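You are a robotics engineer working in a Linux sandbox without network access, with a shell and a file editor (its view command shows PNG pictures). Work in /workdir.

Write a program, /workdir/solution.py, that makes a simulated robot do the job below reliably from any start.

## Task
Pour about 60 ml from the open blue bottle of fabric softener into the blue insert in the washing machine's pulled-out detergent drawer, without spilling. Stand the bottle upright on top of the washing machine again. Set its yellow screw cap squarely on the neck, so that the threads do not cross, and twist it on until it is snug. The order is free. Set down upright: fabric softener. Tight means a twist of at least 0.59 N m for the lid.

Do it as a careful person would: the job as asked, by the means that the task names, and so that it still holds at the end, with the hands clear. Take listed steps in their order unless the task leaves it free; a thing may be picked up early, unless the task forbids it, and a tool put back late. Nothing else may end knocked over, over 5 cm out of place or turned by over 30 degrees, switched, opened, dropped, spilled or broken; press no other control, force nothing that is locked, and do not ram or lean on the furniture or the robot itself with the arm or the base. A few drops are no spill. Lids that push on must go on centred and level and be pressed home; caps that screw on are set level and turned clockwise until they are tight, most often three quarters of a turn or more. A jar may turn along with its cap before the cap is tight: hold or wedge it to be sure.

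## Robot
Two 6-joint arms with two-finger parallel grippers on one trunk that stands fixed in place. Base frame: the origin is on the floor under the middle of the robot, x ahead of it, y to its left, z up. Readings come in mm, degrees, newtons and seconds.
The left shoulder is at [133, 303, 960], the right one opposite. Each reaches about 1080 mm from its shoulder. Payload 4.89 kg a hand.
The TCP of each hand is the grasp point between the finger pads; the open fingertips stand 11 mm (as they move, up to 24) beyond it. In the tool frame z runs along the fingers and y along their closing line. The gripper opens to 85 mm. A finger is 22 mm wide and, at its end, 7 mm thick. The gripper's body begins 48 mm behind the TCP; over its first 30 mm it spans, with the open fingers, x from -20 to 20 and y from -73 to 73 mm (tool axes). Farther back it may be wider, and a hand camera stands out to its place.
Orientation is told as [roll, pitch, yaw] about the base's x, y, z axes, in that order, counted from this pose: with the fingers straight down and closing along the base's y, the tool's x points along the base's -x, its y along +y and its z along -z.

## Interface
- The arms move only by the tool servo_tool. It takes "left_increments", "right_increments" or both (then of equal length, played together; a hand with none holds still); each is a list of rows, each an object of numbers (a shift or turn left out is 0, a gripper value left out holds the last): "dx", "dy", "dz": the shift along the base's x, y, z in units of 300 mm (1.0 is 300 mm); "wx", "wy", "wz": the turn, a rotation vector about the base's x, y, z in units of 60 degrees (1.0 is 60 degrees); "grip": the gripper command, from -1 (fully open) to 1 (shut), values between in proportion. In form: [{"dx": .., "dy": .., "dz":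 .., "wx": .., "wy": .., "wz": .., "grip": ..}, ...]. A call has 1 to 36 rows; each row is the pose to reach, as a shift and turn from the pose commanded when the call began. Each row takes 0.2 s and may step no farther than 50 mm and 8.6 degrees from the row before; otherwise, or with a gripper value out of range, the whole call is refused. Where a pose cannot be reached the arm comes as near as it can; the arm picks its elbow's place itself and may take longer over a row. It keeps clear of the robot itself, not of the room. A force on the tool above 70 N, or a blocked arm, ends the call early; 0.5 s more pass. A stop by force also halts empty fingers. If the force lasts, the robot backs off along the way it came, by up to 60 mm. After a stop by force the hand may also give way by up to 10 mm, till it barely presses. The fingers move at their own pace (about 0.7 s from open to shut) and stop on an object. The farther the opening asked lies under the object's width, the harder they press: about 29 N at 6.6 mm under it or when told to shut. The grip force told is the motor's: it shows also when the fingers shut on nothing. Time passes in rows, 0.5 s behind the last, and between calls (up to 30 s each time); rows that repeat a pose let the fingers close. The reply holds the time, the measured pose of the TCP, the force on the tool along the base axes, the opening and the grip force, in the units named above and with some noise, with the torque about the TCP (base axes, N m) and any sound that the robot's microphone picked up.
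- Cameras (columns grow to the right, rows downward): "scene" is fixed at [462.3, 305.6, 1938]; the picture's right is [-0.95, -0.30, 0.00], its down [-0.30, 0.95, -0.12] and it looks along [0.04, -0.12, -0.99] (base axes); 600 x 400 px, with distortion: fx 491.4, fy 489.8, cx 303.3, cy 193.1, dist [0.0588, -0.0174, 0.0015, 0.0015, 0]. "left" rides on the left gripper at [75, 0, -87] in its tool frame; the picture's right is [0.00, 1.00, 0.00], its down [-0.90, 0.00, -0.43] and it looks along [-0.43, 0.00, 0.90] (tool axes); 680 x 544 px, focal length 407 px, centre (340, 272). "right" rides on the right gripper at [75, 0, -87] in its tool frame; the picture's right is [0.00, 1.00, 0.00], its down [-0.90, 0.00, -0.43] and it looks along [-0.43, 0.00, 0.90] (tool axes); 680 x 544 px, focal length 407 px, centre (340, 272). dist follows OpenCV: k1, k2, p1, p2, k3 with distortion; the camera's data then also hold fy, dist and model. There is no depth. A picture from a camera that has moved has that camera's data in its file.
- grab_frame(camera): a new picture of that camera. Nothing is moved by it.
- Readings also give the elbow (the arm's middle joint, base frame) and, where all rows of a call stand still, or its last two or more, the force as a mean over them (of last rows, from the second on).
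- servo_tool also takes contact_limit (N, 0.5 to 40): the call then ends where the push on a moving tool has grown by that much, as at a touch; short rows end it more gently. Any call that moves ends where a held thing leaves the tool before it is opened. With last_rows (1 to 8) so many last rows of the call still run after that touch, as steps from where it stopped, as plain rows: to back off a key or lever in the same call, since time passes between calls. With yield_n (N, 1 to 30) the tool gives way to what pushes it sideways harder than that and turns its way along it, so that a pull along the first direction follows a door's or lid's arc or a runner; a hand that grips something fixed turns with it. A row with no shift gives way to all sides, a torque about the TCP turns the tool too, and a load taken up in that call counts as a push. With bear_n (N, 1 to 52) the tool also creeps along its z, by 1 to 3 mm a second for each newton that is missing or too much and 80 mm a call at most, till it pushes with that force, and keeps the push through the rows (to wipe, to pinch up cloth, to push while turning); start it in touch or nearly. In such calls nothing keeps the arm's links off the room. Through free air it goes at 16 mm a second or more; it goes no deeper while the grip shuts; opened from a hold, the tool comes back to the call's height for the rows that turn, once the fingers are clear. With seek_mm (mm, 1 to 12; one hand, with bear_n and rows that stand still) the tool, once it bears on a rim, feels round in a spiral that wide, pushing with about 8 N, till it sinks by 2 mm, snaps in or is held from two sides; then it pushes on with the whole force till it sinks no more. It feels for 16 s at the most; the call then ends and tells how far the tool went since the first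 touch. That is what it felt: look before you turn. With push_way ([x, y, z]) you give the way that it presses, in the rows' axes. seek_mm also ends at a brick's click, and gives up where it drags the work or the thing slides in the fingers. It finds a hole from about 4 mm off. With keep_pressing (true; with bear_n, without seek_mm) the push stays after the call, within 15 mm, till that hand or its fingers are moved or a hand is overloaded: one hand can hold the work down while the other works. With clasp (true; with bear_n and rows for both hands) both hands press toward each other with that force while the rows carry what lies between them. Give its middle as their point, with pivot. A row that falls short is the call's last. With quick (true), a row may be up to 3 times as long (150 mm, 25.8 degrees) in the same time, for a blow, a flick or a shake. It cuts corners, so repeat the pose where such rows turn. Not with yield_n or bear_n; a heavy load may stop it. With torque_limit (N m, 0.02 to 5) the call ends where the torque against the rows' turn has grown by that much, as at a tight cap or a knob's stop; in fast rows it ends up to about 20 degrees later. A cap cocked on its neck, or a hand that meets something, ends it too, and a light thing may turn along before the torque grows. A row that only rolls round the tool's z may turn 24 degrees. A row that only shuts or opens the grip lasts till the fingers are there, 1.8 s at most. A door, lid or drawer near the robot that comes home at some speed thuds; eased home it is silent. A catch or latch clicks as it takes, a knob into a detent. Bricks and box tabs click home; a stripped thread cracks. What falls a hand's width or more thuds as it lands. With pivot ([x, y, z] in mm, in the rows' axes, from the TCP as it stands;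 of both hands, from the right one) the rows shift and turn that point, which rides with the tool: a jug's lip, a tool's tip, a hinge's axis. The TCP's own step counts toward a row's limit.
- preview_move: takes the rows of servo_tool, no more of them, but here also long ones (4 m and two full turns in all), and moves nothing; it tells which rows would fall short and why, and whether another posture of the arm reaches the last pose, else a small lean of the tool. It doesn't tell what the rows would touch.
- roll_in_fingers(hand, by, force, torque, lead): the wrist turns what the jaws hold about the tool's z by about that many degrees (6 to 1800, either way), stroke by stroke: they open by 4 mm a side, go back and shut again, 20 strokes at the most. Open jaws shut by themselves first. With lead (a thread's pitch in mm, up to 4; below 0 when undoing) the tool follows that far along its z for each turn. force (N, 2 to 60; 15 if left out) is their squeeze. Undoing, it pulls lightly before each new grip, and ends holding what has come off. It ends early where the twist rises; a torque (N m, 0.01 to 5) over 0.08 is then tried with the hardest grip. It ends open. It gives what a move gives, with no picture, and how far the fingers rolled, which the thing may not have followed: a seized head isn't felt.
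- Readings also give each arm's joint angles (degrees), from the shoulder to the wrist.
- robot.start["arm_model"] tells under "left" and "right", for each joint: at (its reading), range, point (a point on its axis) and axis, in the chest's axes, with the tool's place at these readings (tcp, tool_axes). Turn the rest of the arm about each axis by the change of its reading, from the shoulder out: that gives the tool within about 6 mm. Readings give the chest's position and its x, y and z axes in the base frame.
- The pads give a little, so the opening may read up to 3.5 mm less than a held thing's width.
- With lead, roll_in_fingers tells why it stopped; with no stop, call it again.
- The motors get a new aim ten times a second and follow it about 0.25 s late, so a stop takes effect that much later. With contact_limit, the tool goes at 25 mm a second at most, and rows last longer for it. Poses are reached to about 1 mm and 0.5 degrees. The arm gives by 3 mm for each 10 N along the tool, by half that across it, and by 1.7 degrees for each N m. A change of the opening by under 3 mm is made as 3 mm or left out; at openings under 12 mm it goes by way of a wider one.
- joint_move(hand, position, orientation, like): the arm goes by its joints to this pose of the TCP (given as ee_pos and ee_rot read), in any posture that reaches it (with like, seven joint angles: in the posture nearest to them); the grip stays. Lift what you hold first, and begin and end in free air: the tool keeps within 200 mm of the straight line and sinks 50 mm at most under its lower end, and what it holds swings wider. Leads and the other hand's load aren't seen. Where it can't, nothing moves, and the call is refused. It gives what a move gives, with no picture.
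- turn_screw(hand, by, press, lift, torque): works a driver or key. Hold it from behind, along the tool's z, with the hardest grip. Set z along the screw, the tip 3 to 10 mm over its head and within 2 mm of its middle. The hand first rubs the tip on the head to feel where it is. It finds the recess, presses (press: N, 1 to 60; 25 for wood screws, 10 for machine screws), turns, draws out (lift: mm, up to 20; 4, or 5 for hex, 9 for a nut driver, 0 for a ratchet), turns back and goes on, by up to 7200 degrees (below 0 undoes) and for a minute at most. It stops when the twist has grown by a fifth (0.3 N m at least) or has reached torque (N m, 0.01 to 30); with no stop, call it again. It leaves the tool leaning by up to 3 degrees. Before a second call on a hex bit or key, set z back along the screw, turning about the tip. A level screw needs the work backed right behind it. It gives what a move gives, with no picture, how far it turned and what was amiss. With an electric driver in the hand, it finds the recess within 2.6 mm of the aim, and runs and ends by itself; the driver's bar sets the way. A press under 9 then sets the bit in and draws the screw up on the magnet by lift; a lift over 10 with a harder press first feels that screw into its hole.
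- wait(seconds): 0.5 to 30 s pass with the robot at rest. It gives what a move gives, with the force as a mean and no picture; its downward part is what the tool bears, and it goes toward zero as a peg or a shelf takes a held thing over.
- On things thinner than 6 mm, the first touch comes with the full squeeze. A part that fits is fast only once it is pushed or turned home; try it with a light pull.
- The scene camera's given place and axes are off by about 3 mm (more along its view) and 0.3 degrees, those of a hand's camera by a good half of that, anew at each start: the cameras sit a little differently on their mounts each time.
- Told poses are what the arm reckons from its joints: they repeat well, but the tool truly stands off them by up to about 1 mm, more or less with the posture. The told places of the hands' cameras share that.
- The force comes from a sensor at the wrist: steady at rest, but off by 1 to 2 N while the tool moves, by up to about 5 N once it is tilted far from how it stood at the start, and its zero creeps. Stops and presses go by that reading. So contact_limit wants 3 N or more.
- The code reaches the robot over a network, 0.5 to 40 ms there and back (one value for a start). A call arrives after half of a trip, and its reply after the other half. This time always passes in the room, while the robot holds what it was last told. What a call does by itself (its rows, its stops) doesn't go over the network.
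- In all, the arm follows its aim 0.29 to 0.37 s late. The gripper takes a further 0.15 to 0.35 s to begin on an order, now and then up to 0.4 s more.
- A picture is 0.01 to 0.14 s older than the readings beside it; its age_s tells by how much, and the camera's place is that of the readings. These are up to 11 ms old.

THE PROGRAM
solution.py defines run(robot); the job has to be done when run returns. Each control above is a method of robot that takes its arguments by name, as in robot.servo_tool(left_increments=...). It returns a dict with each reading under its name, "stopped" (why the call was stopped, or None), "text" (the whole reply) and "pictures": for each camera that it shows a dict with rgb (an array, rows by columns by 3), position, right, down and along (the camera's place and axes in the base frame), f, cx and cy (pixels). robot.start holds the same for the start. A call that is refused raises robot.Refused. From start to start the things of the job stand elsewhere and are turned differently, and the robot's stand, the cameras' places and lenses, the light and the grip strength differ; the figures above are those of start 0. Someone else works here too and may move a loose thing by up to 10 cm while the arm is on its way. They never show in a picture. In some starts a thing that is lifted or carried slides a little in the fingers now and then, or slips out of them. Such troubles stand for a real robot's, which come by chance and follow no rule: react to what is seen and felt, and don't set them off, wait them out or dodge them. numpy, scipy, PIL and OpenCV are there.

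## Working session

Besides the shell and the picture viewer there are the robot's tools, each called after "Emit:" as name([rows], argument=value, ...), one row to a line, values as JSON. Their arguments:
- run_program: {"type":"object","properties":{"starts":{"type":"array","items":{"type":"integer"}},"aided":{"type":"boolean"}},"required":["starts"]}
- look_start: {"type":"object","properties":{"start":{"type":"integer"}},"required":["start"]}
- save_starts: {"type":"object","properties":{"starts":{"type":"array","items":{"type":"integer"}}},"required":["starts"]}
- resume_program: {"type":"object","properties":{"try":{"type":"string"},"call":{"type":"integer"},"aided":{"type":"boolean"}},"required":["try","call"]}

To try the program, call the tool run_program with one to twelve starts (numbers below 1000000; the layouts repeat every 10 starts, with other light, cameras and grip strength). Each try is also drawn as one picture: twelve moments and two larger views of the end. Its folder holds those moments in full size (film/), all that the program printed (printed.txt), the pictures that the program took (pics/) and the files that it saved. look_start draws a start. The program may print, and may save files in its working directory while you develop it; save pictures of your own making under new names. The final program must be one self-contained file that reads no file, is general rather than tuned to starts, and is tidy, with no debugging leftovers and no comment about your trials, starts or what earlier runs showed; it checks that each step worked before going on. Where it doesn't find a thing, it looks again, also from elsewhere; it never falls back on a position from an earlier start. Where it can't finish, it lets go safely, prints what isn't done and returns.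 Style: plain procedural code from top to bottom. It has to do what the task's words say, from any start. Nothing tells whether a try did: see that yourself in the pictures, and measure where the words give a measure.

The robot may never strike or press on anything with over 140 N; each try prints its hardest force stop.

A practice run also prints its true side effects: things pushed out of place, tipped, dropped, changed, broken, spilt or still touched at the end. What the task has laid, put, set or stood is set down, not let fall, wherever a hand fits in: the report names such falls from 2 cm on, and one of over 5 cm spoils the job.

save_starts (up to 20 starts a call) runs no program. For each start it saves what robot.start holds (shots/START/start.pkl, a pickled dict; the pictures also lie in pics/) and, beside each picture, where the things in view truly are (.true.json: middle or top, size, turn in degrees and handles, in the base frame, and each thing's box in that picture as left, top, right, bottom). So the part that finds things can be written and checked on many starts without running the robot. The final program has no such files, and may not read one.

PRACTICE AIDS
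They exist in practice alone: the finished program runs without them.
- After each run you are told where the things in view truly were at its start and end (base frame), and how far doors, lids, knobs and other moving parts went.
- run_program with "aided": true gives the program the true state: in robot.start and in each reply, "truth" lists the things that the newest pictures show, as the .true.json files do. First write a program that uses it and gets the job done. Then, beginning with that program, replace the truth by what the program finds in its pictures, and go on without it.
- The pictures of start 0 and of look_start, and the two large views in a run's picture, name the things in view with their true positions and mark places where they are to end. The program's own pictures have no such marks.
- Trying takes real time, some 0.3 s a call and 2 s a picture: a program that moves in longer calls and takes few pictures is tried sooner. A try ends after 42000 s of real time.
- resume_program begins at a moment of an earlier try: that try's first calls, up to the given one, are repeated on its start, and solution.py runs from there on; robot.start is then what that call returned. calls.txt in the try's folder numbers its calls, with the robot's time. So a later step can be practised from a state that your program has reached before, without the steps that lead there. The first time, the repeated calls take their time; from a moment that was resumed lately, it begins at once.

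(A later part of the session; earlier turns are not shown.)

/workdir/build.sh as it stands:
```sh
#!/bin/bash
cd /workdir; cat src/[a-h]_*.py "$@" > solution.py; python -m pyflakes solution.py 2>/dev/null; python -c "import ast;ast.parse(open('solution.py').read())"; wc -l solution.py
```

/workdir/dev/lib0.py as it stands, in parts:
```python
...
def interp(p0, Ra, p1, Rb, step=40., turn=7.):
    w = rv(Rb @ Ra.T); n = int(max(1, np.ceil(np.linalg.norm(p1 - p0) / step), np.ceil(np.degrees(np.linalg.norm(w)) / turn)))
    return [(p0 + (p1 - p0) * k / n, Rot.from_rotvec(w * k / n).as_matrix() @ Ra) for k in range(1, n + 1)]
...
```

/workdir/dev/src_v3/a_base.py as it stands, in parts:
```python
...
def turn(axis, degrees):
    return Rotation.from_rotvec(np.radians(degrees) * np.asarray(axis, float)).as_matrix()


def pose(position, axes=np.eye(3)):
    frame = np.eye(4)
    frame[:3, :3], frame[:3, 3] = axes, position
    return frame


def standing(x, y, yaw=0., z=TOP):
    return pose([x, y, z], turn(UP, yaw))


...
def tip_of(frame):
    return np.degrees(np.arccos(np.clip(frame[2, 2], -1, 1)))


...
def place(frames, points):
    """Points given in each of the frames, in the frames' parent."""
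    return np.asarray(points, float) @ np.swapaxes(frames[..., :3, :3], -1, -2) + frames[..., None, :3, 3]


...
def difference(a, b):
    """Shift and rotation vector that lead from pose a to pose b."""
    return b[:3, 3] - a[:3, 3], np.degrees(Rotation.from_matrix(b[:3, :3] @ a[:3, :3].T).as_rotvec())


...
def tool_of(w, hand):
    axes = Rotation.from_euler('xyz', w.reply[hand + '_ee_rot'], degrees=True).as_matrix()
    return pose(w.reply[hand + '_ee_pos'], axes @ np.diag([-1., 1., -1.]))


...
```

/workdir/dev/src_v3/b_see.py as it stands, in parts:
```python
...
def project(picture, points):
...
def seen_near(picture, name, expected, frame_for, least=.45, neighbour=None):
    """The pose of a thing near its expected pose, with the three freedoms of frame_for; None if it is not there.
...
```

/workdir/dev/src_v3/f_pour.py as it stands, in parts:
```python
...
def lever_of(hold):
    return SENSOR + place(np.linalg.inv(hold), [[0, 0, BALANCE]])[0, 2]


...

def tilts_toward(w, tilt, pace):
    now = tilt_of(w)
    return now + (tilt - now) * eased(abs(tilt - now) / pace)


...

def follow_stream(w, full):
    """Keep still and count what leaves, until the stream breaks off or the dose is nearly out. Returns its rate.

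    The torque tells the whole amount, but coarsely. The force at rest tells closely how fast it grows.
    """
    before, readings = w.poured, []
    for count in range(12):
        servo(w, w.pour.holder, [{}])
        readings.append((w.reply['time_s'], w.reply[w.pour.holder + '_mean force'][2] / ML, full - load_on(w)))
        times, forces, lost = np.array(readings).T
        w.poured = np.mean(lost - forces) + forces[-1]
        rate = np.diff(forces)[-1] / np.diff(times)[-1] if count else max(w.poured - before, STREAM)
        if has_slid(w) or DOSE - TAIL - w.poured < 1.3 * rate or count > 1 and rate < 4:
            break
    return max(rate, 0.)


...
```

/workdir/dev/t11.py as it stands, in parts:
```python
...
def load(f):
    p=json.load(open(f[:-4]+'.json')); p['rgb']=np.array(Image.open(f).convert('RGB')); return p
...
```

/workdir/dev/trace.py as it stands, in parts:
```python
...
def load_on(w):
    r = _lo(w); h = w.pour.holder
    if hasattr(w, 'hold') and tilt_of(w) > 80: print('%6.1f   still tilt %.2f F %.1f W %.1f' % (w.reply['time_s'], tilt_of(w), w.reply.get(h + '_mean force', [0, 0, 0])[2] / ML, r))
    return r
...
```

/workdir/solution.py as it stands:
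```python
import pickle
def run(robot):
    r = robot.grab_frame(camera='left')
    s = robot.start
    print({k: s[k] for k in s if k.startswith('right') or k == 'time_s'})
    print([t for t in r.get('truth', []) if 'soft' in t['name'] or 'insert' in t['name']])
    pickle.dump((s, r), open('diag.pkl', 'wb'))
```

Emit:
resume_program(try="039_start71", call=82, aided=true)

```text
start 71: the program ran to its end; ended at 124 s after 1 calls; force stops 0; side effects: fabric softener tipped; fabric softener is still touched; picture: runs/043_start71/film.png
truly, at the start (base frame, mm): fabric softener middle [568.0, 220.0, 981.0], turned -100.0 degrees; detergent insert middle [454.0, -8.0, 766.0], turned 0.0 degrees; washing machine top top [640.0, 310.0, 850.0], turned -90.0 degrees
truly, at the end (base frame, mm): fabric softener middle [557.0, -112.0, 901.0], turned -133.0 degrees; detergent insert middle [454.0, -8.0, 766.0], turned 0.0 degrees; washing machine top top [640.0, 310.0, 850.0], turned -90.0 degrees; washing machine detergent drawer middle [454.0, -33.0, 763.0], slid to 170.0 (shut 0.0, open 170.0); washing machine programme dial middle [633.0, 68.0, 779.0], turned to 0.0 degrees (shut 0.0, open 300.0); washing machine start key middle [828.0, 77.0, 775.0], slid to -0.0 (shut 0.0, open 2.0); washing machine power key middle [883.0, 77.0, 775.0], slid to -0.0 (shut 0.0, open 2.0); lid middle [800.0, 220.0, 868.0], turned -90.0 degrees; washing machine door middle [638.0, 61.0, 510.0], turned to 0.0 degrees (shut 0.0, open 125.0)
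truly, parts that move: washing machine detergent drawer slides from 0 (shut) to 170 (open) mm: 170 at the start, 170 to 170 on the way, 170 at the end; washing machine programme dial turns from 0 (shut) to 300 (open) degrees: 0 at the start, 0 to 0 on the way, 0 at the end; washing machine start key slides from 0 (shut) to 2 (open) mm: -0 at the start, -0 to -0 on the way, -0 at the end; washing machine power key slides from 0 (shut) to 2 (open) mm: -0 at the start, -0 to -0 on the way, -0 at the end; washing machine door turns from 0 (shut) to 125 (open) degrees: 0 at the start, 0 to 0 on the way, 0 at the end
{'time_s': 123.5, 'right_ee_pos': [567.2, -136.9, 891.3], 'right_ee_rot': [90.0, 21.9, -45.3], 'right_contact_force': [4.6, -1.5, -3.5], 'right_torque': [0.08, 0.24, 0.7], 'right_finger_gap': 60.0, 'right_grasp_force': 37.5, 'right_joint angles': [-3.6, 23.4, 0.0, 132.7, 66.1, -41.6, -68.2], 'right_elbow': [229.2, -424.0, 1350.1], "right joints allow a turn about the tool's z of": [240.0, -100.0]}
[{'name': 'fabric softener', 'centre': [557.0, -112.0, 901.0], 'size': [112.0, 66.0, 263.0], 'yaw': -133.0, 'tilt': 66, 'foot_top_z': [815.0, 988.0]}, {'name': 'detergent insert', 'centre': [454.0, -8.0, 766.0], 'size': [110.0, 110.0, 50.0], 'yaw': 0.0, 'tilt': 0, 'foot_top_z': [741.0, 791.0]}]
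```

Emit:
resume_program(try="039_start71", call=121, aided=true)

```text
start 71: the program ran to its end; ended at 175 s after 1 calls; force stops 0; side effects: fabric softener tipped; fabric softener is still touched; picture: runs/044_start71/film.png
truly, at the start (base frame, mm): fabric softener middle [568.0, 220.0, 981.0], turned -100.0 degrees; detergent insert middle [454.0, -8.0, 766.0], turned 0.0 degrees; washing machine top top [640.0, 310.0, 850.0], turned -90.0 degrees
truly, at the end (base frame, mm): fabric softener middle [554.0, -109.0, 903.0], turned -133.0 degrees; detergent insert middle [454.0, -8.0, 766.0], turned 0.0 degrees; washing machine top top [640.0, 310.0, 850.0], turned -90.0 degrees; washing machine detergent drawer middle [454.0, -33.0, 763.0], slid to 170.0 (shut 0.0, open 170.0); washing machine programme dial middle [633.0, 68.0, 779.0], turned to 0.0 degrees (shut 0.0, open 300.0); washing machine start key middle [828.0, 77.0, 775.0], slid to -0.0 (shut 0.0, open 2.0); washing machine power key middle [883.0, 77.0, 775.0], slid to -0.0 (shut 0.0, open 2.0); lid middle [800.0, 220.0, 868.0], turned -90.0 degrees; washing machine door middle [638.0, 61.0, 510.0], turned to 0.0 degrees (shut 0.0, open 125.0)
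truly, parts that move: washing machine detergent drawer slides from 0 (shut) to 170 (open) mm: 170 at the start, 170 to 170 on the way, 170 at the end; washing machine programme dial turns from 0 (shut) to 300 (open) degrees: 0 at the start, 0 to 0 on the way, 0 at the end; washing machine start key slides from 0 (shut) to 2 (open) mm: -0 at the start, -0 to -0 on the way, -0 at the end; washing machine power key slides from 0 (shut) to 2 (open) mm: -0 at the start, -0 to -0 on the way, -0 at the end; washing machine door turns from 0 (shut) to 125 (open) degrees: 0 at the start, 0 to 0 on the way, 0 at the end
{'time_s': 174.6, 'right_ee_pos': [567.8, -137.3, 891.2], 'right_ee_rot': [89.8, 22.1, -45.2], 'right_contact_force': [4.2, -0.8, -2.6], 'right_mean force': [4.33, -0.86, -2.51], 'right_torque': [0.03, 0.26, 0.61], 'right_finger_gap': 58.4, 'right_grasp_force': 40.2, 'right_joint angles': [-3.8, 23.5, 0.0, 132.6, 65.8, -41.4, -68.1], 'right_elbow': [229.0, -423.9, 1350.0], "right joints allow a turn about the tool's z of": [240.0, -100.0]}
[{'name': 'fabric softener', 'centre': [554.0, -109.0, 903.0], 'size': [112.0, 66.0, 263.0], 'yaw': -133.0, 'tilt': 67, 'foot_top_z': [818.0, 989.0]}, {'name': 'detergent insert', 'centre': [454.0, -8.0, 766.0], 'size': [110.0, 110.0, 50.0], 'yaw': 0.0, 'tilt': 0, 'foot_top_z': [741.0, 791.0]}]
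```

Emit:
resume_program(try="039_start71", call=148, aided=true)

```text
start 71: the program ran to its end; ended at 213 s after 1 calls; force stops 0; side effects: fabric softener tipped; fabric softener is still touched; picture: runs/045_start71/film.png
truly, at the start (base frame, mm): fabric softener middle [568.0, 220.0, 981.0], turned -100.0 degrees; detergent insert middle [454.0, -8.0, 766.0], turned 0.0 degrees; washing machine top top [640.0, 310.0, 850.0], turned -90.0 degrees
truly, at the end (base frame, mm): fabric softener middle [550.0, -109.0, 904.0], turned -133.0 degrees; detergent insert middle [454.0, -8.0, 766.0], turned 0.0 degrees; washing machine top top [640.0, 310.0, 850.0], turned -90.0 degrees; washing machine detergent drawer middle [454.0, -33.0, 763.0], slid to 170.0 (shut 0.0, open 170.0); washing machine programme dial middle [633.0, 68.0, 779.0], turned to 0.0 degrees (shut 0.0, open 300.0); washing machine start key middle [828.0, 77.0, 775.0], slid to -0.0 (shut 0.0, open 2.0); washing machine power key middle [883.0, 77.0, 775.0], slid to -0.0 (shut 0.0, open 2.0); lid middle [800.0, 220.0, 868.0], turned -90.0 degrees; washing machine door middle [638.0, 61.0, 510.0], turned to 0.0 degrees (shut 0.0, open 125.0)
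truly, parts that move: washing machine detergent drawer slides from 0 (shut) to 170 (open) mm: 170 at the start, 170 to 170 on the way, 170 at the end; washing machine programme dial turns from 0 (shut) to 300 (open) degrees: 0 at the start, 0 to 0 on the way, 0 at the end; washing machine start key slides from 0 (shut) to 2 (open) mm: -0 at the start, -0 to -0 on the way, -0 at the end; washing machine power key slides from 0 (shut) to 2 (open) mm: -0 at the start, -0 to -0 on the way, -0 at the end; washing machine door turns from 0 (shut) to 125 (open) degrees: 0 at the start, 0 to 0 on the way, 0 at the end
{'time_s': 213.0, 'right_ee_pos': [568.7, -136.9, 891.6], 'right_ee_rot': [89.9, 22.1, -45.3], 'right_contact_force': [4.3, -1.4, -2.6], 'right_torque': [0.05, 0.15, 0.66], 'right_finger_gap': 58.0, 'right_grasp_force': 38.8, 'right_joint angles': [-3.6, 23.5, 0.0, 132.5, 65.8, -41.6, -68.0], 'right_elbow': [229.2, -424.0, 1350.1], "right joints allow a turn about the tool's z of": [240.0, -100.0]}
[{'name': 'fabric softener', 'centre': [550.0, -109.0, 904.0], 'size': [112.0, 66.0, 263.0], 'yaw': -133.0, 'tilt': 68, 'foot_top_z': [821.0, 988.0]}, {'name': 'detergent insert', 'centre': [454.0, -8.0, 766.0], 'size': [110.0, 110.0, 50.0], 'yaw': 0.0, 'tilt': 0, 'foot_top_z': [741.0, 791.0]}]
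```

```bash
cd /workdir; ./build.sh >/dev/null; for r in 041 042 043 044 045; do cp runs/${r}_start71/diag.pkl keep/71a/diag_$r.pkl; done; cat dev/t28.py | head -30; cat > dev/t32.py <<'E'
import sys,pickle; sys.path.insert(0,'.')
import solution as S_
from solution import *
from PIL import Image
np.set_printoptions(precision=1,suppress=True,linewidth=200)
S={}
_f=S_.fit_outline
def f(*a):
    r=_f(*a); S['s']=r[1]; S['a']=a; return r
S_.fit_outline=f
def slid(numbers):
    pads = SIDE_GRIP[:3, 3]
    return pose(pads + [numbers[0], 0, numbers[1]], turn([0, 1, 0], numbers[2])) @ pose(-pads)
ims=[]
for r in ('041','042','043','044','045'):
    s,g=pickle.load(open(f'keep/71a/diag_{r}.pkl','rb')); w=SimpleNamespace(reply=s); T=tool_of(w,'right'); B=T@np.linalg.inv(SIDE_GRIP)
    t=[t for t in g['truth'] if 'soft' in t['name']][0]; p=g['pictures']['left']
    b=seen_near(p,'lifted bottle',B,slid,0,place(standing(452,-9,0,741),LOOKS['insert'][4]))
    print(r,'true centre',place(np.linalg.inv(B),[t['centre']])[0]-[0,0,131.5],'tilt %.1f'%tip_of(B),t['tilt'],'fit',place(np.linalg.inv(B)@b,[[0,0,131.5]])[0]-[0,0,131.5],difference(np.eye(4),np.linalg.inv(B)@b)[1],S['s'],lever_of(np.linalg.inv(b)@T))
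    im=np.array(p['rgb']).copy(); m=S['a'][1]; k=3
    im=cv2.resize(im,None,fx=k,fy=k,interpolation=cv2.INTER_CUBIC); mm=cv2.resize(m.astype(np.uint8),None,fx=k,fy=k,interpolation=0)
    cv2.drawContours(im,cv2.findContours(mm,1,1)[0],-1,(255,255,0),1); cv2.polylines(im,[cv2.convexHull(((project(p,place(b,LOOKS['lifted bottle'][4]))+.5)*k).astype(np.int32))],True,(255,0,0),1)
    ims.append(im[90*k:320*k,120*k:340*k])
Image.fromarray(np.hstack([ims[0],ims[1],ims[4]])).save('/tmp/a.png')
E
python dev/t32.py
```

```text
import sys; sys.path.insert(0,'dev')
from t25 import *
NEW={57:(['054_right','155_right'],67.5,(333.5,-96.4,34),(0,0)),52:(['040_left','206_left'],66.7,(460.5,9,-55),(-8,12)),66:(['049_left','131_left'],67.7,(501,16,71),(2,-10)),63:(['052_left','132_left'],67.8,(521.4,-3.3,0),(0,-1))}
if 57 not in D:
    for s in NEW:
        w=world(f'037_start{s}'); w.pour=choose_pour(w); w.robot=w.reply=None; D[s]=w
    pickle.dump(D,open('keep/w.pkl','wb'))
if __name__=='__main__':
  tiles=[]
  for s in (57,52):
    pics,t,ins,sl=NEW[s]; w=D[s]
    for k,a in enumerate(pics):
        p=load(f'keep/{s}/pics/{a}.png'); w.things['insert']=standing(*ins,741)
        if k: w.pour.aim=pouring_aim(w)
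        exp=pouring_pose(w.pour,t); sh=LOOKS['lifted bottle'][4]
        b=seen_near(p,'lifted bottle',exp,slid,0,place(w.things['insert'],LOOKS['insert'][4])); m=S['m']; print(s,S['s'],(np.linalg.inv(exp)@b)[:3,3])
        i=seen_near(p,'insert',w.things['insert'],lambda n:standing(*n,0),0,place(exp,sh)); print(S['s'])
        tiles.append(tile(p,m|S['m'],[project(p,place(b,sh)),project(p,place(i,LOOKS['insert'][4]))]))
  Image.fromarray(np.vstack([np.hstack(tiles[:2]),np.hstack(tiles[2:])])).save('/tmp/a.png')
041 true centre [0.5 0.3 4.2] tilt 67.5 67 fit [ 4.5 -0.  21.9] [-0.   2.9  0. ] 0.5 149.9193539359439
042 true centre [-0.3  0.4  5.5] tilt 68.0 66 fit [ 3.6  0.  18. ] [-0.   2.1 -0. ] 0.53125 149.78363294551997
043 true centre [0.3 0.3 5.2] tilt 68.1 66 fit [ 2.2 -0.  22.4] [ 0.   1.4 -0. ] 0.5 148.8907802049254
044 true centre [ 0.1  0.2 10.6] tilt 67.9 67 fit [ 3.1 -0.  25.3] [ 0.  2. -0.] 0.625 149.27165128460655
045 true centre [-3.7  0.9 13.7] tilt 67.9 68 fit [-1.9  0.  23.3] [-0.  1. -0.] 0.5 145.1889597829102
```

View /tmp/a.png

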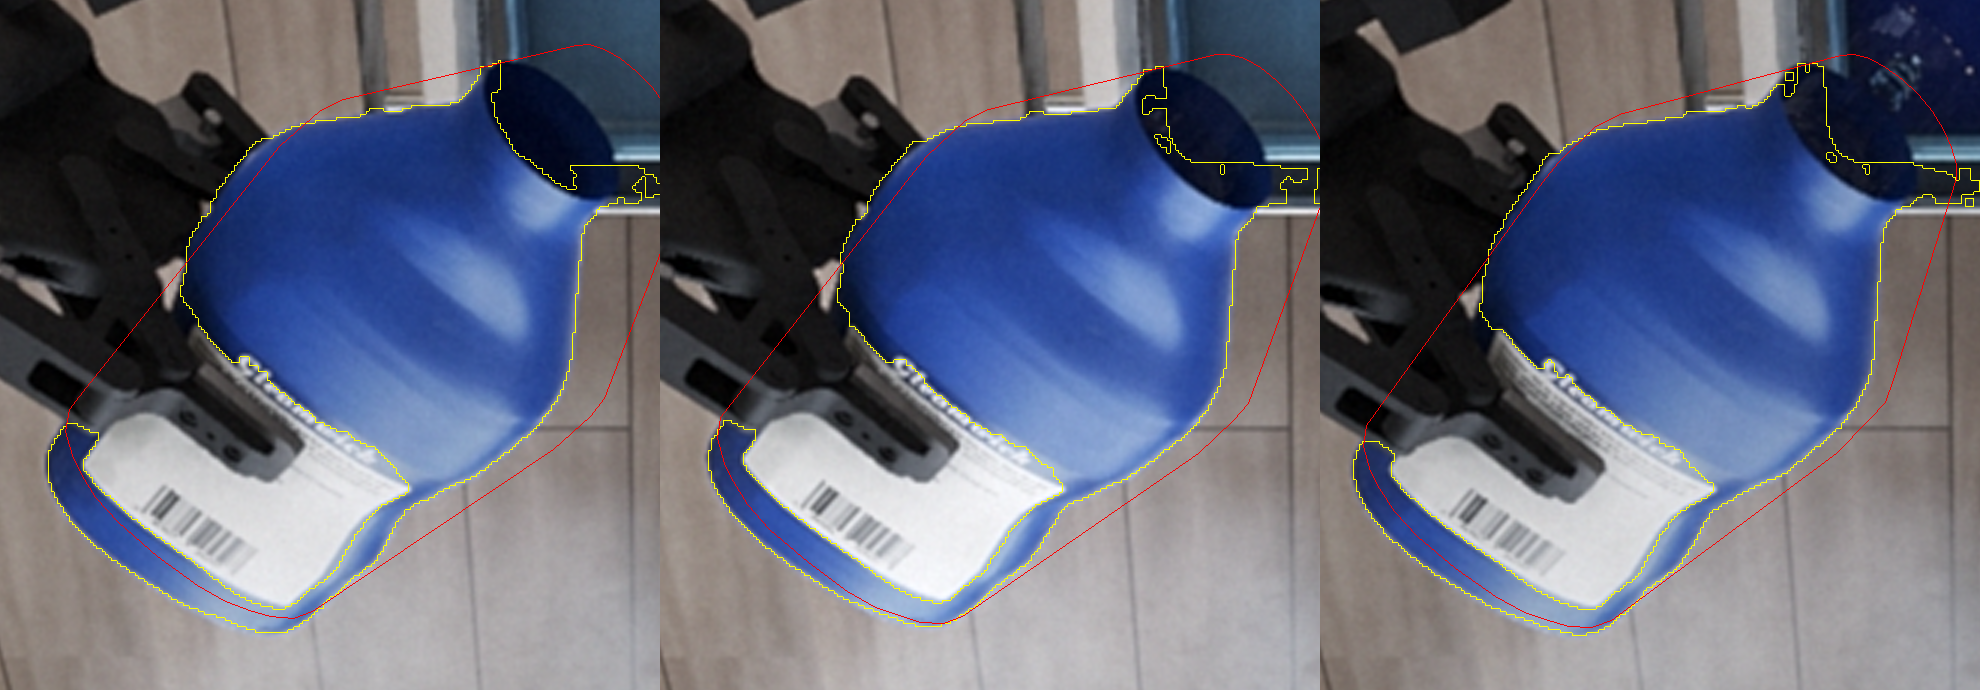

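```bash
cd /workdir; cat dev/simdose.py; cat dev/t25.py | head -40; ls keep keep/*/pics | head -80
```

```text
import sys,glob,numpy as np
G={}
exec(''.join(open(f).read() for f in sorted(glob.glob('src/[a-f]_*.py'))),G)
from types import SimpleNamespace as NS
def trial(seed,verbose=False,sd=.6,mean=89.6):
    r=np.random.default_rng(seed)
    S=NS(th=0.,p=0.,q=0.,on=False,t=0.,bf=0.,bt=0.,awake=0,gain=r.uniform(.85,1.2),passes=0,on0=r.normal(mean,sd),slope=r.uniform(44,54),hist=[0.]*7,live=0,err=0)
    w=NS(pour=NS(holder='right'),reply={'time_s':0,'right_finger_gap':61},poured=0.,things={},tare=-455,gap=61)
    def adv(dt,goal):
        n=round(dt/.05); a=S.hist[-1]
        for k in range(n):
            S.hist.append(a+(goal-a)*(k+1)/n); S.th=S.hist[-7]+S.err
            h=(S.th-S.on0)*S.slope-S.p
            if abs(S.hist[-7]-S.hist[-8])>.02: S.awake=1.8
            S.awake-=.05
            if h>12: S.on=S.on or S.awake>0
            if h<-8 or (S.awake<0 and S.q<10.5): S.on=False
            want=S.gain*np.interp(h,[-8,0,35,60,90,110,143,190,300],[5,7,11,15,18,24,39,55,90])*S.on
            S.q+=(want-S.q)*.05/(.1 if want>S.q else .42); S.p+=S.q*.05; S.t+=.05; S.live+=.05*(S.th>84)
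    def reply(): w.reply={'time_s':S.t,'right_finger_gap':61,'right_mean force':[0,0,(S.p-.15*S.q+S.bf+r.normal(0,1.2))*.0098]}; S.L=-(S.p+S.bt+r.normal(0,3.8))
    def through(w,ts):
        adv(.1,S.hist[-1])
        if ts[0]<80 and max(ts)>85: S.passes+=1; S.err=r.normal(0,.2)
        for t in ts: adv(.2,t)
        adv(.55,ts[-1]); S.bf=r.normal(0,26); S.bt=r.normal(0,4.7); reply()
        if verbose: print('%.1f max %.2f p %.0f q %.0f est %.0f'%(S.t,max(ts),S.p,S.q,w.poured),len(ts))
    def servo(w,h,rows):
        adv(.85,S.hist[-1]); reply()
        if verbose: print('%.1f   still p %.0f q %.0f'%(S.t,S.p,S.q))
    tb=r.normal(0,1.5)
    def weigh(w,n): adv(2,S.hist[-1]); return 455-S.p+r.normal(0,9/n**.5)
    G.update(tilt_through=through,servo=servo,load_on=lambda w:455+S.L+tb,tilt_of=lambda w:S.hist[-1],weigh=weigh)
    for n in ('carry_bottle','pouring_pose','go_watch','aim_at_insert','check_hold'): G[n]=lambda *a,**k:True
    try: G['pour_into_insert'](w)
    except G['Trouble']: pass
    return S.p,S.passes,S.live
if __name__=='__main__':
  for mean in (88.6,89.1,89.6,90.1,90.6,92):
    x=np.array([trial(s,mean=mean,sd=.4) for s in range(400)]); print(mean,'mean %.1f sd %.1f'%(x[:,0].mean(),x[:,0].std()),np.percentile(x[:,0],[0,1,5,25,50,75,95,99,100]).round(),np.bincount(x[:,1].astype(int)),'live %.1f'%x[:,2].mean())
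  if len(sys.argv)>1:
    for s in range(3): trial(s,True,0,89.2+.6*s); print()
import sys; sys.path.insert(0,'dev')
from t24 import *
import t19
L=LOOKS['lifted bottle']
_f=G['fit_outline']; S={}
def f(*a):
    r=_f(*a); S['s']=r[1]; S['m']=a[1]; S['f']=r[0]; return r
G['fit_outline']=f
PICS={53:['068','096','121','144','166'],54:['074','102','129','155','178'],56:['065','094','121','146'],59:['073','102','125']}
TILT={53:[69.9,70.2,70.3,70.2,70.0],54:[70.5,70.2,70.4,70.3,70.5],56:[69.4,69.4,69.1,69.2],59:[68.8,68.8,69.1]}
def go(look,show=False):
  LOOKS['lifted bottle']=look; tiles=[]; tot=[]
  for s in PICS:
    import copy
    w=copy.deepcopy(D[s]); out=[]
    for a,t in zip(PICS[s],TILT[s]):
        exp=pouring_pose(w.pour,t); p=load(f'keep/{s}/pics/{a}_left.png')
        ins=seen_near(p,'insert',w.things['insert'],lambda n:standing(*n,0),0,place(exp,look[4])); si=S['s']; w.things['insert']=ins; w.pour.aim=pouring_aim(w)
        b=seen_near(p,'lifted bottle',exp,slid,0,place(ins,LOOKS['insert'][4])); tot.append(S['s'])
        out.append('%.2f %s %.2f %s'%(si,ins[:2,3].round(),S['s'],(place(np.linalg.inv(exp)@b,[[0,0,60],[0,0,RIM]])-[[0,0,60],[0,0,RIM]]).flat[[0,3,5]]))
    tiles.append(tile(p,S['m'],[project(p,place(b,look[4])),project(p,place(ins,LOOKS['insert'][4]))]))
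    if show: print(s,' | '.join(out))
  print(look[:3],np.mean(tot).round(2),np.min(tot))
  if show: Image.fromarray(np.vstack([np.hstack(tiles[:2]),np.hstack(tiles[2:])])).save('/tmp/a.png')
if __name__=='__main__':
  go(L,True)
  for c in (((210,250),.2,.15),((210,250),.25,.15),((212,250),.25,.1),((210,250),.15,.2)): go((*c,*L[3:]))
  for foot in ([(0,50,27),(10,54,31)],[(2,50,27),(10,54,30)],[(3,52,26),(12,54,29)],[(3,50,24),(12,54,28)]):
    print(foot); go(((210,250),.2,.15,TOP,np.vstack([BOTTLE_HEAD,rings(foot,1.3)])))
keep:
52
53
54
56
57
59
63
66
71a
71b
72
w.pkl

keep/52/pics:
000_left.json
000_left.png
000_right.json
000_right.png
000_scene.json
000_scene.png
003_left.json
003_left.png
008_left.json
008_left.png
010_left.json
010_left.png
039_left.json
039_left.png
040_left.json
040_left.png
042_left.json
042_left.png
065_left.json
065_left.png
066_left.json
066_left.png
076_left.json
076_left.png
095_left.json
095_left.png
096_left.json
096_left.png
106_left.json
106_left.png
124_left.json
124_left.png
125_left.json
125_left.png
134_left.json
134_left.png
151_left.json
151_left.png
152_left.json
152_left.png
161_left.json
161_left.png
178_left.json
178_left.png
179_left.json
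179_left.png
184_left.json
184_left.png
200_left.json
200_left.png
201_left.json
201_left.png
206_left.json
206_left.png
222_left.json
222_left.png
246_left.json
246_left.png
249_left.json
249_left.png
262_scene.json
262_scene.png
263_right.json
263_right.png
264_left.json
```

```bash
cd /workdir; ls runs | tr '\n' ' '; for d in runs/03[0-7]_* runs/040*; do if grep -q "Done" $d/printed.txt; then echo "== $d"; grep -E "still tilt|pour_once|weigh  " $d/printed.txt | sed -e 's/real.*//; s/ tare.*gap/ g/; s/  */ /g; s/still tilt//; s/pour_once ->/P/; s/weigh ->/WEIGH/; s/asked//; s/poured//; s/tilt//' | tr '\n' '|' | cut -c1-1100; echo; fi; done
```

```text
002_start1 003_start1 004_start1 005_start1 006_start1 007_start1 008_start1 009_start1 010_start0 010_start7 011_start0 011_start2 011_start7 012_start2 013_start2 014_start2 015_start2 016_start2 017_start2 017_start3 017_start4 017_start5 018_start5 019_start4 019_start5 020_start4 021_start4 022_start4 023_start5 024_start5 025_start5 026_start26 028_start26 029_start26 030_start26 031_start26 032_start35 033_start38 033_start47 034_start40 034_start41 034_start42 035_start53 035_start54 035_start56 035_start59 036_start3 037_start52 037_start57 037_start63 037_start66 038_start52 039_start70 039_start71 039_start72 039_start73 039_start74 040_start71 040_start72 041_start71 042_start71 043_start71 044_start71 045_start71 == runs/032_start35
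 45.8 WEIGH 430.376  0.1 g 60.8| 72.6 WEIGH 423.770  69.8 g 60.8| 79.7 P 17.007  91.72  54.0 | 101.4 WEIGH 360.510  69.6 g 60.8|

== runs/033_start38
 82.4 WEIGH 301.059  0.1 g 61.3| 110.2 WEIGH 305.856  70.5 g 61.3| 114.5  92.50 F -248.0 W 305.8| 115.4  92.50 F -249.0 W 305.8| 116.2  92.50 F -251.0 W 305.5| 117.5 P 0.000  92.49  5.5 | 140.0 WEIGH 298.291  70.8 g 61.3| 144.5  93.60 F -271.4 W 294.3| 145.4  93.60 F -259.2 W 284.8| 146.2  93.60 F -254.1 W 281.3| 147.1  93.60 F -256.1 W 290.8| 148.4 P 0.000  93.79  29.1 | 170.9 WEIGH 275.219  70.3 g 59.6| 177.4 P 16.000  95.09  60.0 | 200.1 WEIGH 250.188  70.7 g 59.6|

== runs/034_start40
 86.0 WEIGH 538.149  0.1 g 61.2| 113.4 WEIGH 540.679  68.1 g 61.2| 117.7  89.98 F -839.8 W 501.8| 119.0 P 38.858  89.95  60.0 | 141.4 WEIGH 499.863  68.1 g 61.2| 145.9 P 16.000  89.35  60.0 | 168.3 WEIGH 496.326  67.8 g 61.2| 172.8 P 16.000  90.65  60.0 | 195.2 WEIGH 485.478  68.1 g 61.2|

== runs/034_start41
 49.4 WEIGH 399.287  0.5 g 60.8| 76.5 WEIGH 405.081  69.8 g 61.2| 80.7  91.98 F -222.4 W 383.9| 81.5  91.88 F -215.3 W 379.4| 82.4  91.88 F -205.1 W 374.5| 83.2  91.88 F -205.1 W 374.0| 84.4 P 0.000  91.84  41.0 | 106.4 WEIGH 376.890  70.1 g 61.2| 111.8 P 16.000  93.14  60.0 | 133.8 WEIGH 349.402  70.1 g 61.2|

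== runs/034_start42
 72.7 WEIGH 477.170  0.2 g 61.2| 100.9 WEIGH 471.408  69.4 g 61.2| 105.3  90.87 F 3.1 W 469.9| 106.2  90.87 F 8.2 W 459.6| 107.1  90.87 F 14.3 W 459.6| 108.0  90.87 F 11.2 W 447.7| 109.3 P 0.000  91.12  21.2 | 132.3 WEIGH 450.386  69.1 g 61.2| 136.9  92.07 F 5.1 W 432.0| 138.6 P 18.359  92.42  60.0 | 161.7 WEIGH 418.034  68.9 g 61.2|

== runs/035_start54
 86.0 WEIGH 379.178  0.1 g 60.7| 112.5 WEIGH 384.147  70.5 g 60.7| 117.8  92.43 F -542.9 W 373.3| 118.6  92.43 F -541.8 W 377.7| 119.5  92.43 F -543.9 W 373.0| 120.7 P 0.000  92.46  13.5 | 143.0 WEIGH 379.644  70.2 g 60.7| 148.6  93.63 F -608.2 W 387.3| 149.4  93.63 F -606.1 W 387.4| 150.2  93.63 F -606.1 W 392.3| 151.5 P 0.000  93.76  0.8 | 173.8 WEIGH 379.878  70.4 g 60.7| 179.5  95.33 F -529.6 W 364.1| 180.4  95.33 F -515.3 W 349.5| 182.6 P 15.873  95.06  60.0 | 205.1 WEIGH 334.881  70.3 g 60.7| 210.6 P 16.000  95.68  60.0 | 233.1 WEIGH 329.514  70.5 g 60.7|

== runs/035_start56
 71.5 WEIGH 390.953  0.4 g 61.1| 98.4 WEIGH 389.295  69.4 g 59.5| 103.7  91.46 F -865.3 W 392.5| 104.6  91.46 F -868.4 W 388.9| 105.5  91.46 F -865.3 W 398.3| 106.7 P 3.401  91.24  3.3 | 129.4 WEIGH 395.962  69.4 g 59.5| 134.9  92.25 F -828.6 W 395.2| 135.8  92.25 F -830.6 W 395.3| 136.7  92.25 F -827.6 W 401.0| 137.9 P 3.401  92.54  -0.3 | 160.6 WEIGH 397.767  69.1 g 59.5| 166.3  93.76 F -791.8 W 356.4| 167.6 P 41.358  93.84  52.4 | 190.5 WEIGH 328.827  69.2 g 58.0|

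== runs/035_start59
 82.9 WEIGH 500.627  0.2 g 61.6| 110.2 WEIGH 499.675  68.8 g 61.6| 115.7  90.69 F -742.9 W 490.0| 116.6  90.69 F -734.7 W 485.6| 117.5  90.69 F -730.6 W 485.2| 118.5  90.69 F -729.6 W 490.3| 119.8 P 1.020  90.85  22.1 | 143.1 WEIGH 474.399  68.8 g 61.6| 150.1 P 16.000  92.15  59.9 | 173.5 WEIGH 440.379  69.1 g 61.6|

== runs/037_start52
 55.6 WEIGH 529.797  0.4 g 61.2| 87.9 WEIGH 530.628  66.8 g 60.4| 93.0  88.67 F -55.1 W 527.9| 93.8  88.67 F -57.1 W 522.1| 94.6  88.67 F -57.1 W 525.0| 95.8 P 0.000  88.61  9.9 | 117.5 WEIGH 530.771  66.8 g 60.4| 122.8  89.58 F -8.2 W 528.9| 123.6  89.58 F -9.2 W 524.9| 124.4  89.58 F -5.1 W 532.7| 125.2  89.58 F -8.2 W 535.5| 126.4 P 0.000  89.91  4.6 | 148.1 WEIGH 533.934  66.8 g 59.6| 153.6  91.17 F -117.3 W 532.7| 154.4  91.17 F -110.2 W 531.1| 155.2  91.17 F -111.2 W 539.4| 156.5 P 0.000  91.21  2.9 | 179.0 WEIGH 528.971  66.7 g 58.4| 184.7  92.67 F -85.7 W 506.0| 185.5  92.67 F -72.4 W 501.9| 186.3  92.67 F -55.1 W 489.7| 187.5 P 21.684  92.51  60.0 | 209.5 WEIGH 479.035  66.8 g 58.4| 214.9 P 16.000  92.55  62.2 | 236.8 WEIGH 476.553  66.8 g 58.4| 242.5 P 16.000  93.85  64.7 | 264.6 WEIGH 464.191  66.5 g 58.4|

== runs/037_start57
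 81.3 WEIGH 500.678  0.2 g 61.3| 114.9 WEIGH 510.388  67.4 g 61.3| 120.2  89.60 F -606.1 W 492.9| 121.0  89.60 F -601.0 W 488.0| 121.9  89.60 F -592.9 W 483.4| 122.8  89.60 F -587.8 W 469.2| 123.7  89.60 F -588.8 W 473.8| 124.9 P 0.000  89.33  40.5 | 147.6 WEIGH 472.513  67.5 g 61.3| 153.6 P 16.000  90.63  60.0 | 176.3 WEIGH 458.505  67.7 g 61.3| 181.7 P 16.000  91.52  62.5 | 204.6 WEIGH 446.296  67.5 g 61.3|

== runs/037_start63
 75.0 WEIGH 479.429  0.2 g 60.9| 108.2 WEIGH 479.791  67.7 g 61.2| 113.4  89.91 F -322.4 W 451.1| 115.3 P 28.722  89.86  60.0 | 137.7 WEIGH 436.042  68.0 g 61.2| 143.1 P 16.000  89.86  60.0 | 165.5 WEIGH 432.826  67.9 g 61.2| 170.9 P 16.000  91.16  60.0 | 193.3 WEIGH 413.958  67.9 g 61.2|

== runs/037_start66
 75.8 WEIGH 486.356  0.1 g 61.2| 109.9 WEIGH 486.247  67.7 g 61.2| 115.2  89.67 F -327.6 W 469.2| 116.1  89.67 F -317.3 W 465.6| 117.0  89.67 F -315.3 W 463.3| 118.3 P 2.268  89.69  30.7 | 141.4 WEIGH 459.219  67.7 g 61.2| 148.0 P 16.000  90.99  60.0 | 171.2 WEIGH 434.740  67.5 g 61.2| 176.4 P 16.000  91.70  62.1 | 199.7 WEIGH 427.662  67.8 g 61.2|

== runs/040_start71
 50.9 WEIGH 465.832  0.2 g 62.4| 83.6 WEIGH 465.361  68.4 g 62.4| 88.8  90.40 F -345.9 W 451.0| 89.7  90.40 F -336.7 W 446.3| 90.5  90.40 F -327.6 W 451.5| 91.3  90.40 F -326.5 W 446.1| 92.5 P 1.276  90.20  29.7 | 114.5 WEIGH 441.657  68.3 g 62.4| 119.8  91.60 F -335.7 W 416.0| 121.0 P 25.690  91.50  63.4 | 143.0 WEIGH 411.668  68.4 g 62.4| 148.2 P 16.000  91.50  64.3 | 170.7 WEIGH 414.326  68.2 g 61.6| 176.1 P 16.000  92.80  61.6 | 198.2 WEIGH 402.992  68.4 g 61.6|
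```

```bash
cd /workdir; cat > dev/simdose2.py <<'E'
import sys,glob,numpy as np,itertools
G={}
exec(''.join(open(f).read() for f in sorted(glob.glob('src/[a-f]_*.py'))),G)
from types import SimpleNamespace as NS
DOSE=60
def trial(seed,P,slides):
    r=np.random.default_rng(seed)
    S=NS(th=0.,p=0.,q=0.,on=False,t=0.,bf=0.,bt=0.,awake=0,gain=r.uniform(.85,1.2),passes=0,on0=r.normal(90,.8),slope=r.uniform(44,54),hist=[68.]*7,err=0,roll=0,bias=0,slid=False)
    w=NS(pour=NS(holder='right'),reply={'time_s':0,'right_finger_gap':61},poured=0.,things={},tare=-455,gap=61)
    def chance(dt):
        if slides and r.random()<dt/70: S.roll=.5*S.roll+r.normal(-.4,1.); S.bias=r.normal(0,3); S.slid|=r.random()<.8
    def adv(dt,goal):
        n=round(dt/.05); a=S.hist[-1]; chance(dt)
        for k in range(n):
            S.hist.append(a+(goal-a)*(k+1)/n); S.th=S.hist[-7]+S.err+S.roll
            h=(S.th-S.on0)*S.slope-S.p
            if abs(S.hist[-7]-S.hist[-8])>.02: S.awake=1.8
            S.awake-=.05
            if h>12: S.on=S.on or S.awake>0
            if h<-8 or (S.awake<0 and S.q<10.5): S.on=False
            want=S.gain*np.interp(h,[-8,0,35,60,90,110,143,190,300],[5,7,11,15,18,24,39,55,90]) if S.on else 0
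            S.q+=(want-S.q)*.05/(.1 if want>S.q else .42); S.p+=S.q*.05; S.t+=.05
    def reply(): w.reply={'time_s':S.t,'right_finger_gap':61,'right_mean force':[0,0,(S.p-.15*S.q+S.bf+r.normal(0,1.2))*.0098]}; S.L=-(S.p+S.bt+r.normal(0,3.8))+S.bias
    def through(w,ts):
        adv(.1,S.hist[-1])
        if ts[0]<80 and max(ts)>85: S.passes+=1; S.err=r.normal(0,.2)
        for t in ts: adv(.2,t)
        adv(.55,ts[-1]); S.bf=r.normal(0,26); S.bt=r.normal(0,4.7); reply()
    def servo(w,h,rows): adv(.85,S.hist[-1]); reply()
    tb=r.normal(0,1.5)
    def weigh(w,n): adv(2,S.hist[-1]); chance(1.4*n); return 455-S.p+r.normal(0,8/n**.5)+S.bias
    G.update(tilt_through=through,servo=servo,load_on=lambda w:455+S.L+tb,tilt_of=lambda w:S.hist[-1],weigh=weigh,DOSE=60.)
    tilt=90.5; safe=68; full=weigh(w,18)
    def pour_once(w, tilt, full):
        goal=DOSE-P.under*(DOSE-w.poured)-P.under0; G['DOSE']=goal
        rise, rate = G['tilts_toward'](w, tilt, 2.5), 16.
        if DOSE - w.poured > P.felt:
            through(w, rise)
            rise, rate = [], G['follow_stream'](w, full)
        seconds = np.clip((goal - 5 - w.poured) / rate - .35, 0, 1.5) if rate > 4 else 0.
        w.poured += rate * (seconds + .35) + 5
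        through(w, [*rise, *[tilt] * round(seconds / .2), tilt - 2, tilt - 4, tilt - 6])
        return rate
    for k in range(16):
        before=w.poured
        if S.slid and k: tilt-=P.back
        S.slid=False
        rate=pour_once(w,tilt,full); meant=w.poured; G['tilt_to'](w,safe); w.poured=full-weigh(w,14)
        if w.poured>DOSE-P.short: break
        rate*=(w.poured-before)/(max(meant-before,5) if P.meant else DOSE-before)
        tilt+=np.clip(P.a-rate/P.b,P.low,np.interp(DOSE-w.poured,[8,30],[P.fine,1.3]))
    return S.p,S.passes
def score(n=500,**k):
    P=NS(**{**dict(under=0,under0=0,felt=36,back=0,short=5.5,meant=0,a=1.9,b=10,low=0,fine=1.3),**k}); out=''
    for sl in (0,1):
        x=np.array([trial(s,P,sl) for s in range(n)]); e=abs(x[:,0]-60)
        out+=' | mean %.1f sd %.1f out6 %.0f out9 %.1f out12 %.1f out15 %.1f passes %.1f max %d'%(x[:,0].mean(),x[:,0].std(),*[100*np.mean(e>t) for t in (6,9,12,15)],x[:,1].mean(),x[:,1].max())
    return str(k)+'\n  '+out
def job(k): return score(**k)
if __name__=='__main__':
    from multiprocessing import Pool
    for l in Pool(2).imap(job,eval(sys.argv[1])): print(l,flush=True)
E
export OMP_NUM_THREADS=1; time python dev/simdose2.py "[{},dict(fine=.6),dict(fine=.6,low=-1),dict(fine=.6,low=-1,back=1),dict(fine=.6,low=-1,back=1,under=.15,meant=1),dict(fine=.6,low=-1,back=1,under=.3,meant=1),dict(fine=.5,low=-1,back=1,under=.3,meant=1,a=1.4),dict(fine=.5,low=-1,back=1,under=.15,meant=1,a=1.4),dict(fine=.4,low=-1,back=1,under=.2,meant=1,a=1.3,b=12)]"
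```

```text
{}
   | mean 61.9 sd 5.2 out6 27 out9 8.4 out12 3.2 out15 1.6 passes 2.6 max 5 | mean 63.9 sd 10.0 out6 36 out9 18.6 out12 11.2 out15 7.6 passes 2.8 max 7
{'fine': 0.6}
   | mean 61.0 sd 4.8 out6 20 out9 6.6 out12 1.6 out15 0.8 passes 2.6 max 5 | mean 62.8 sd 9.7 out6 31 out9 15.0 out12 8.6 out15 6.4 passes 2.9 max 7
{'fine': 0.6, 'low': -1}
   | mean 60.8 sd 4.9 out6 20 out9 6.4 out12 1.6 out15 0.8 passes 2.7 max 6 | mean 62.6 sd 9.7 out6 31 out9 14.2 out12 8.2 out15 6.0 passes 2.9 max 8
{'fine': 0.6, 'low': -1, 'back': 1}
   | mean 60.8 sd 4.9 out6 20 out9 6.4 out12 1.6 out15 0.8 passes 2.7 max 6 | mean 61.2 sd 7.6 out6 30 out9 12.0 out12 6.2 out15 3.2 passes 3.5 max 15
{'fine': 0.6, 'low': -1, 'back': 1, 'under': 0.15, 'meant': 1}
   | mean 60.4 sd 4.8 out6 21 out9 5.6 out12 1.2 out15 0.4 passes 3.1 max 6 | mean 60.5 sd 7.7 out6 26 out9 12.8 out12 5.8 out15 3.2 passes 4.1 max 16
{'fine': 0.6, 'low': -1, 'back': 1, 'under': 0.3, 'meant': 1}
   | mean 60.2 sd 4.7 out6 21 out9 4.2 out12 1.2 out15 0.2 passes 3.5 max 6 | mean 60.7 sd 8.0 out6 33 out9 16.6 out12 7.8 out15 4.6 passes 4.6 max 16
{'fine': 0.5, 'low': -1, 'back': 1, 'under': 0.3, 'meant': 1, 'a': 1.4}
   | mean 58.7 sd 4.1 out6 14 out9 2.8 out12 0.2 out15 0.2 passes 4.1 max 7 | mean 59.4 sd 7.3 out6 33 out9 13.0 out12 6.6 out15 3.0 passes 5.6 max 16
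{'fine': 0.5, 'low': -1, 'back': 1, 'under': 0.15, 'meant': 1, 'a': 1.4}
   | mean 59.2 sd 4.2 out6 16 out9 2.6 out12 0.6 out15 0.2 passes 3.5 max 6 | mean 59.5 sd 8.1 out6 30 out9 13.0 out12 5.0 out15 3.0 passes 4.7 max 16
{'fine': 0.4, 'low': -1, 'back': 1, 'under': 0.2, 'meant': 1, 'a': 1.3, 'b': 12}
   | mean 59.2 sd 4.2 out6 16 out9 3.2 out12 0.6 out15 0.2 passes 3.5 max 7 | mean 59.3 sd 7.5 out6 32 out9 14.2 out12 6.4 out15 3.4 passes 5.0 max 16
real	0m7.954s
user	0m13.809s
sys	0m0.049s
```

```bash
cd /workdir; sed -i 's/tilt=90.5;/tilt=P.t0;/; s/\[P.fine,1.3\]/[P.fine,P.big]/; s/fine=1.3),/fine=1.3,big=1.3,t0=90.5),/' dev/simdose2.py; cat > dev/opt.py <<'E'
import sys; sys.path.insert(0,'dev')
from simdose2 import *
from multiprocessing import Pool
R=dict(under=(0,.35),under0=(-3,3),felt=(18,45),back=(0,1.2),short=(2.5,6.5),a=(.9,2),b=(7,20),low=(-1.5,0),fine=(.25,.9),big=(.6,1.4),t0=(89.3,90.8))
def obj(k,n=500,s0=0):
    P=NS(meant=1,**k); c=0
    for sl,wt in((0,.75),(1,.25)):
        x=np.array([trial(s,P,sl) for s in range(s0,s0+n)]); e=abs(x[:,0]-60)
        c+=wt*(100*np.mean(np.interp(e,[5,9,12,15,20],[0,.2,.5,.85,1]))+.15*x[:,1].mean())
    return c
def j(a): return obj(dict(zip(R,a[0])),300,a[1])
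if __name__=='__main__':
    rng=np.random.default_rng(0); lo,hi=np.array(list(R.values())).T; m=(lo+hi)/2; sd=(hi-lo)/3.5; pool=Pool(2)
    for it in range(10):
        X=np.clip(m+sd*rng.normal(size=(60,len(R))),lo,hi); c=np.array(pool.map(j,[(x,1000*it) for x in X])); E=X[np.argsort(c)[:15]]; m=E.mean(0); sd=.5*sd+.5*E.std(0)
        print(c.mean().round(2),c.min().round(2),dict(zip(R,m.round(2).tolist())),flush=True)
    print(sd.round(2)); print(score(2000,meant=1,**dict(zip(R,m.round(2).tolist())))); print(score(2000))
E
export OMP_NUM_THREADS=1; time python dev/opt.py
```

```text
6.8 4.08 {'under': 0.15, 'under0': -0.62, 'felt': 36.32, 'back': 0.7, 'short': 4.21, 'a': 1.43, 'b': 12.55, 'low': -0.73, 'fine': 0.45, 'big': 1.06, 't0': 89.93}
6.3 3.99 {'under': 0.18, 'under0': -0.8, 'felt': 37.86, 'back': 0.62, 'short': 4.3, 'a': 1.32, 'b': 12.56, 'low': -0.67, 'fine': 0.41, 'big': 1.04, 't0': 89.98}
5.41 4.19 {'under': 0.16, 'under0': -0.89, 'felt': 37.54, 'back': 0.63, 'short': 4.08, 'a': 1.28, 'b': 12.9, 'low': -0.59, 'fine': 0.35, 'big': 1.06, 't0': 89.99}
5.46 4.16 {'under': 0.14, 'under0': -1.08, 'felt': 38.96, 'back': 0.68, 'short': 3.94, 'a': 1.16, 'b': 11.03, 'low': -0.39, 'fine': 0.31, 'big': 1.14, 't0': 90.03}
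5.32 4.03 {'under': 0.15, 'under0': -1.02, 'felt': 38.36, 'back': 0.68, 'short': 3.75, 'a': 1.12, 'b': 9.94, 'low': -0.33, 'fine': 0.3, 'big': 1.13, 't0': 90.02}
5.06 3.93 {'under': 0.13, 'under0': -1.05, 'felt': 38.91, 'back': 0.63, 'short': 3.97, 'a': 1.12, 'b': 10.15, 'low': -0.39, 'fine': 0.28, 'big': 1.1, 't0': 89.95}
4.84 3.78 {'under': 0.12, 'under0': -1.28, 'felt': 39.57, 'back': 0.66, 'short': 3.94, 'a': 1.17, 'b': 10.02, 'low': -0.34, 'fine': 0.28, 'big': 1.12, 't0': 90.02}
4.64 3.13 {'under': 0.14, 'under0': -1.17, 'felt': 38.44, 'back': 0.72, 'short': 4.01, 'a': 1.16, 'b': 9.84, 'low': -0.28, 'fine': 0.29, 'big': 1.07, 't0': 90.1}
4.61 3.79 {'under': 0.15, 'under0': -1.0, 'felt': 38.46, 'back': 0.72, 'short': 4.02, 'a': 1.12, 'b': 10.13, 'low': -0.27, 'fine': 0.28, 'big': 1.12, 't0': 90.02}
4.82 4.14 {'under': 0.15, 'under0': -1.65, 'felt': 37.95, 'back': 0.79, 'short': 4.05, 'a': 1.19, 'b': 10.65, 'low': -0.26, 'fine': 0.28, 'big': 1.15, 't0': 90.11}
[0.05 0.9  3.83 0.11 0.46 0.14 2.08 0.16 0.03 0.12 0.24]
{'meant': 1, 'under': 0.15, 'under0': -1.65, 'felt': 37.95, 'back': 0.79, 'short': 4.05, 'a': 1.19, 'b': 10.65, 'low': -0.26, 'fine': 0.28, 'big': 1.15, 't0': 90.11}
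   | mean 59.7 sd 3.7 out6 10 out9 1.6 out12 0.1 out15 0.0 passes 4.0 max 8 | mean 60.2 sd 7.0 out6 26 out9 11.5 out12 5.1 out15 3.1 passes 5.6 max 16
{}
   | mean 61.7 sd 5.2 out6 26 out9 8.7 out12 3.2 out15 1.2 passes 2.6 max 6 | mean 63.9 sd 10.0 out6 39 out9 21.2 out12 12.4 out15 8.3 passes 2.9 max 8
real	7m16.891s
user	13m29.976s
sys	0m0.068s
```

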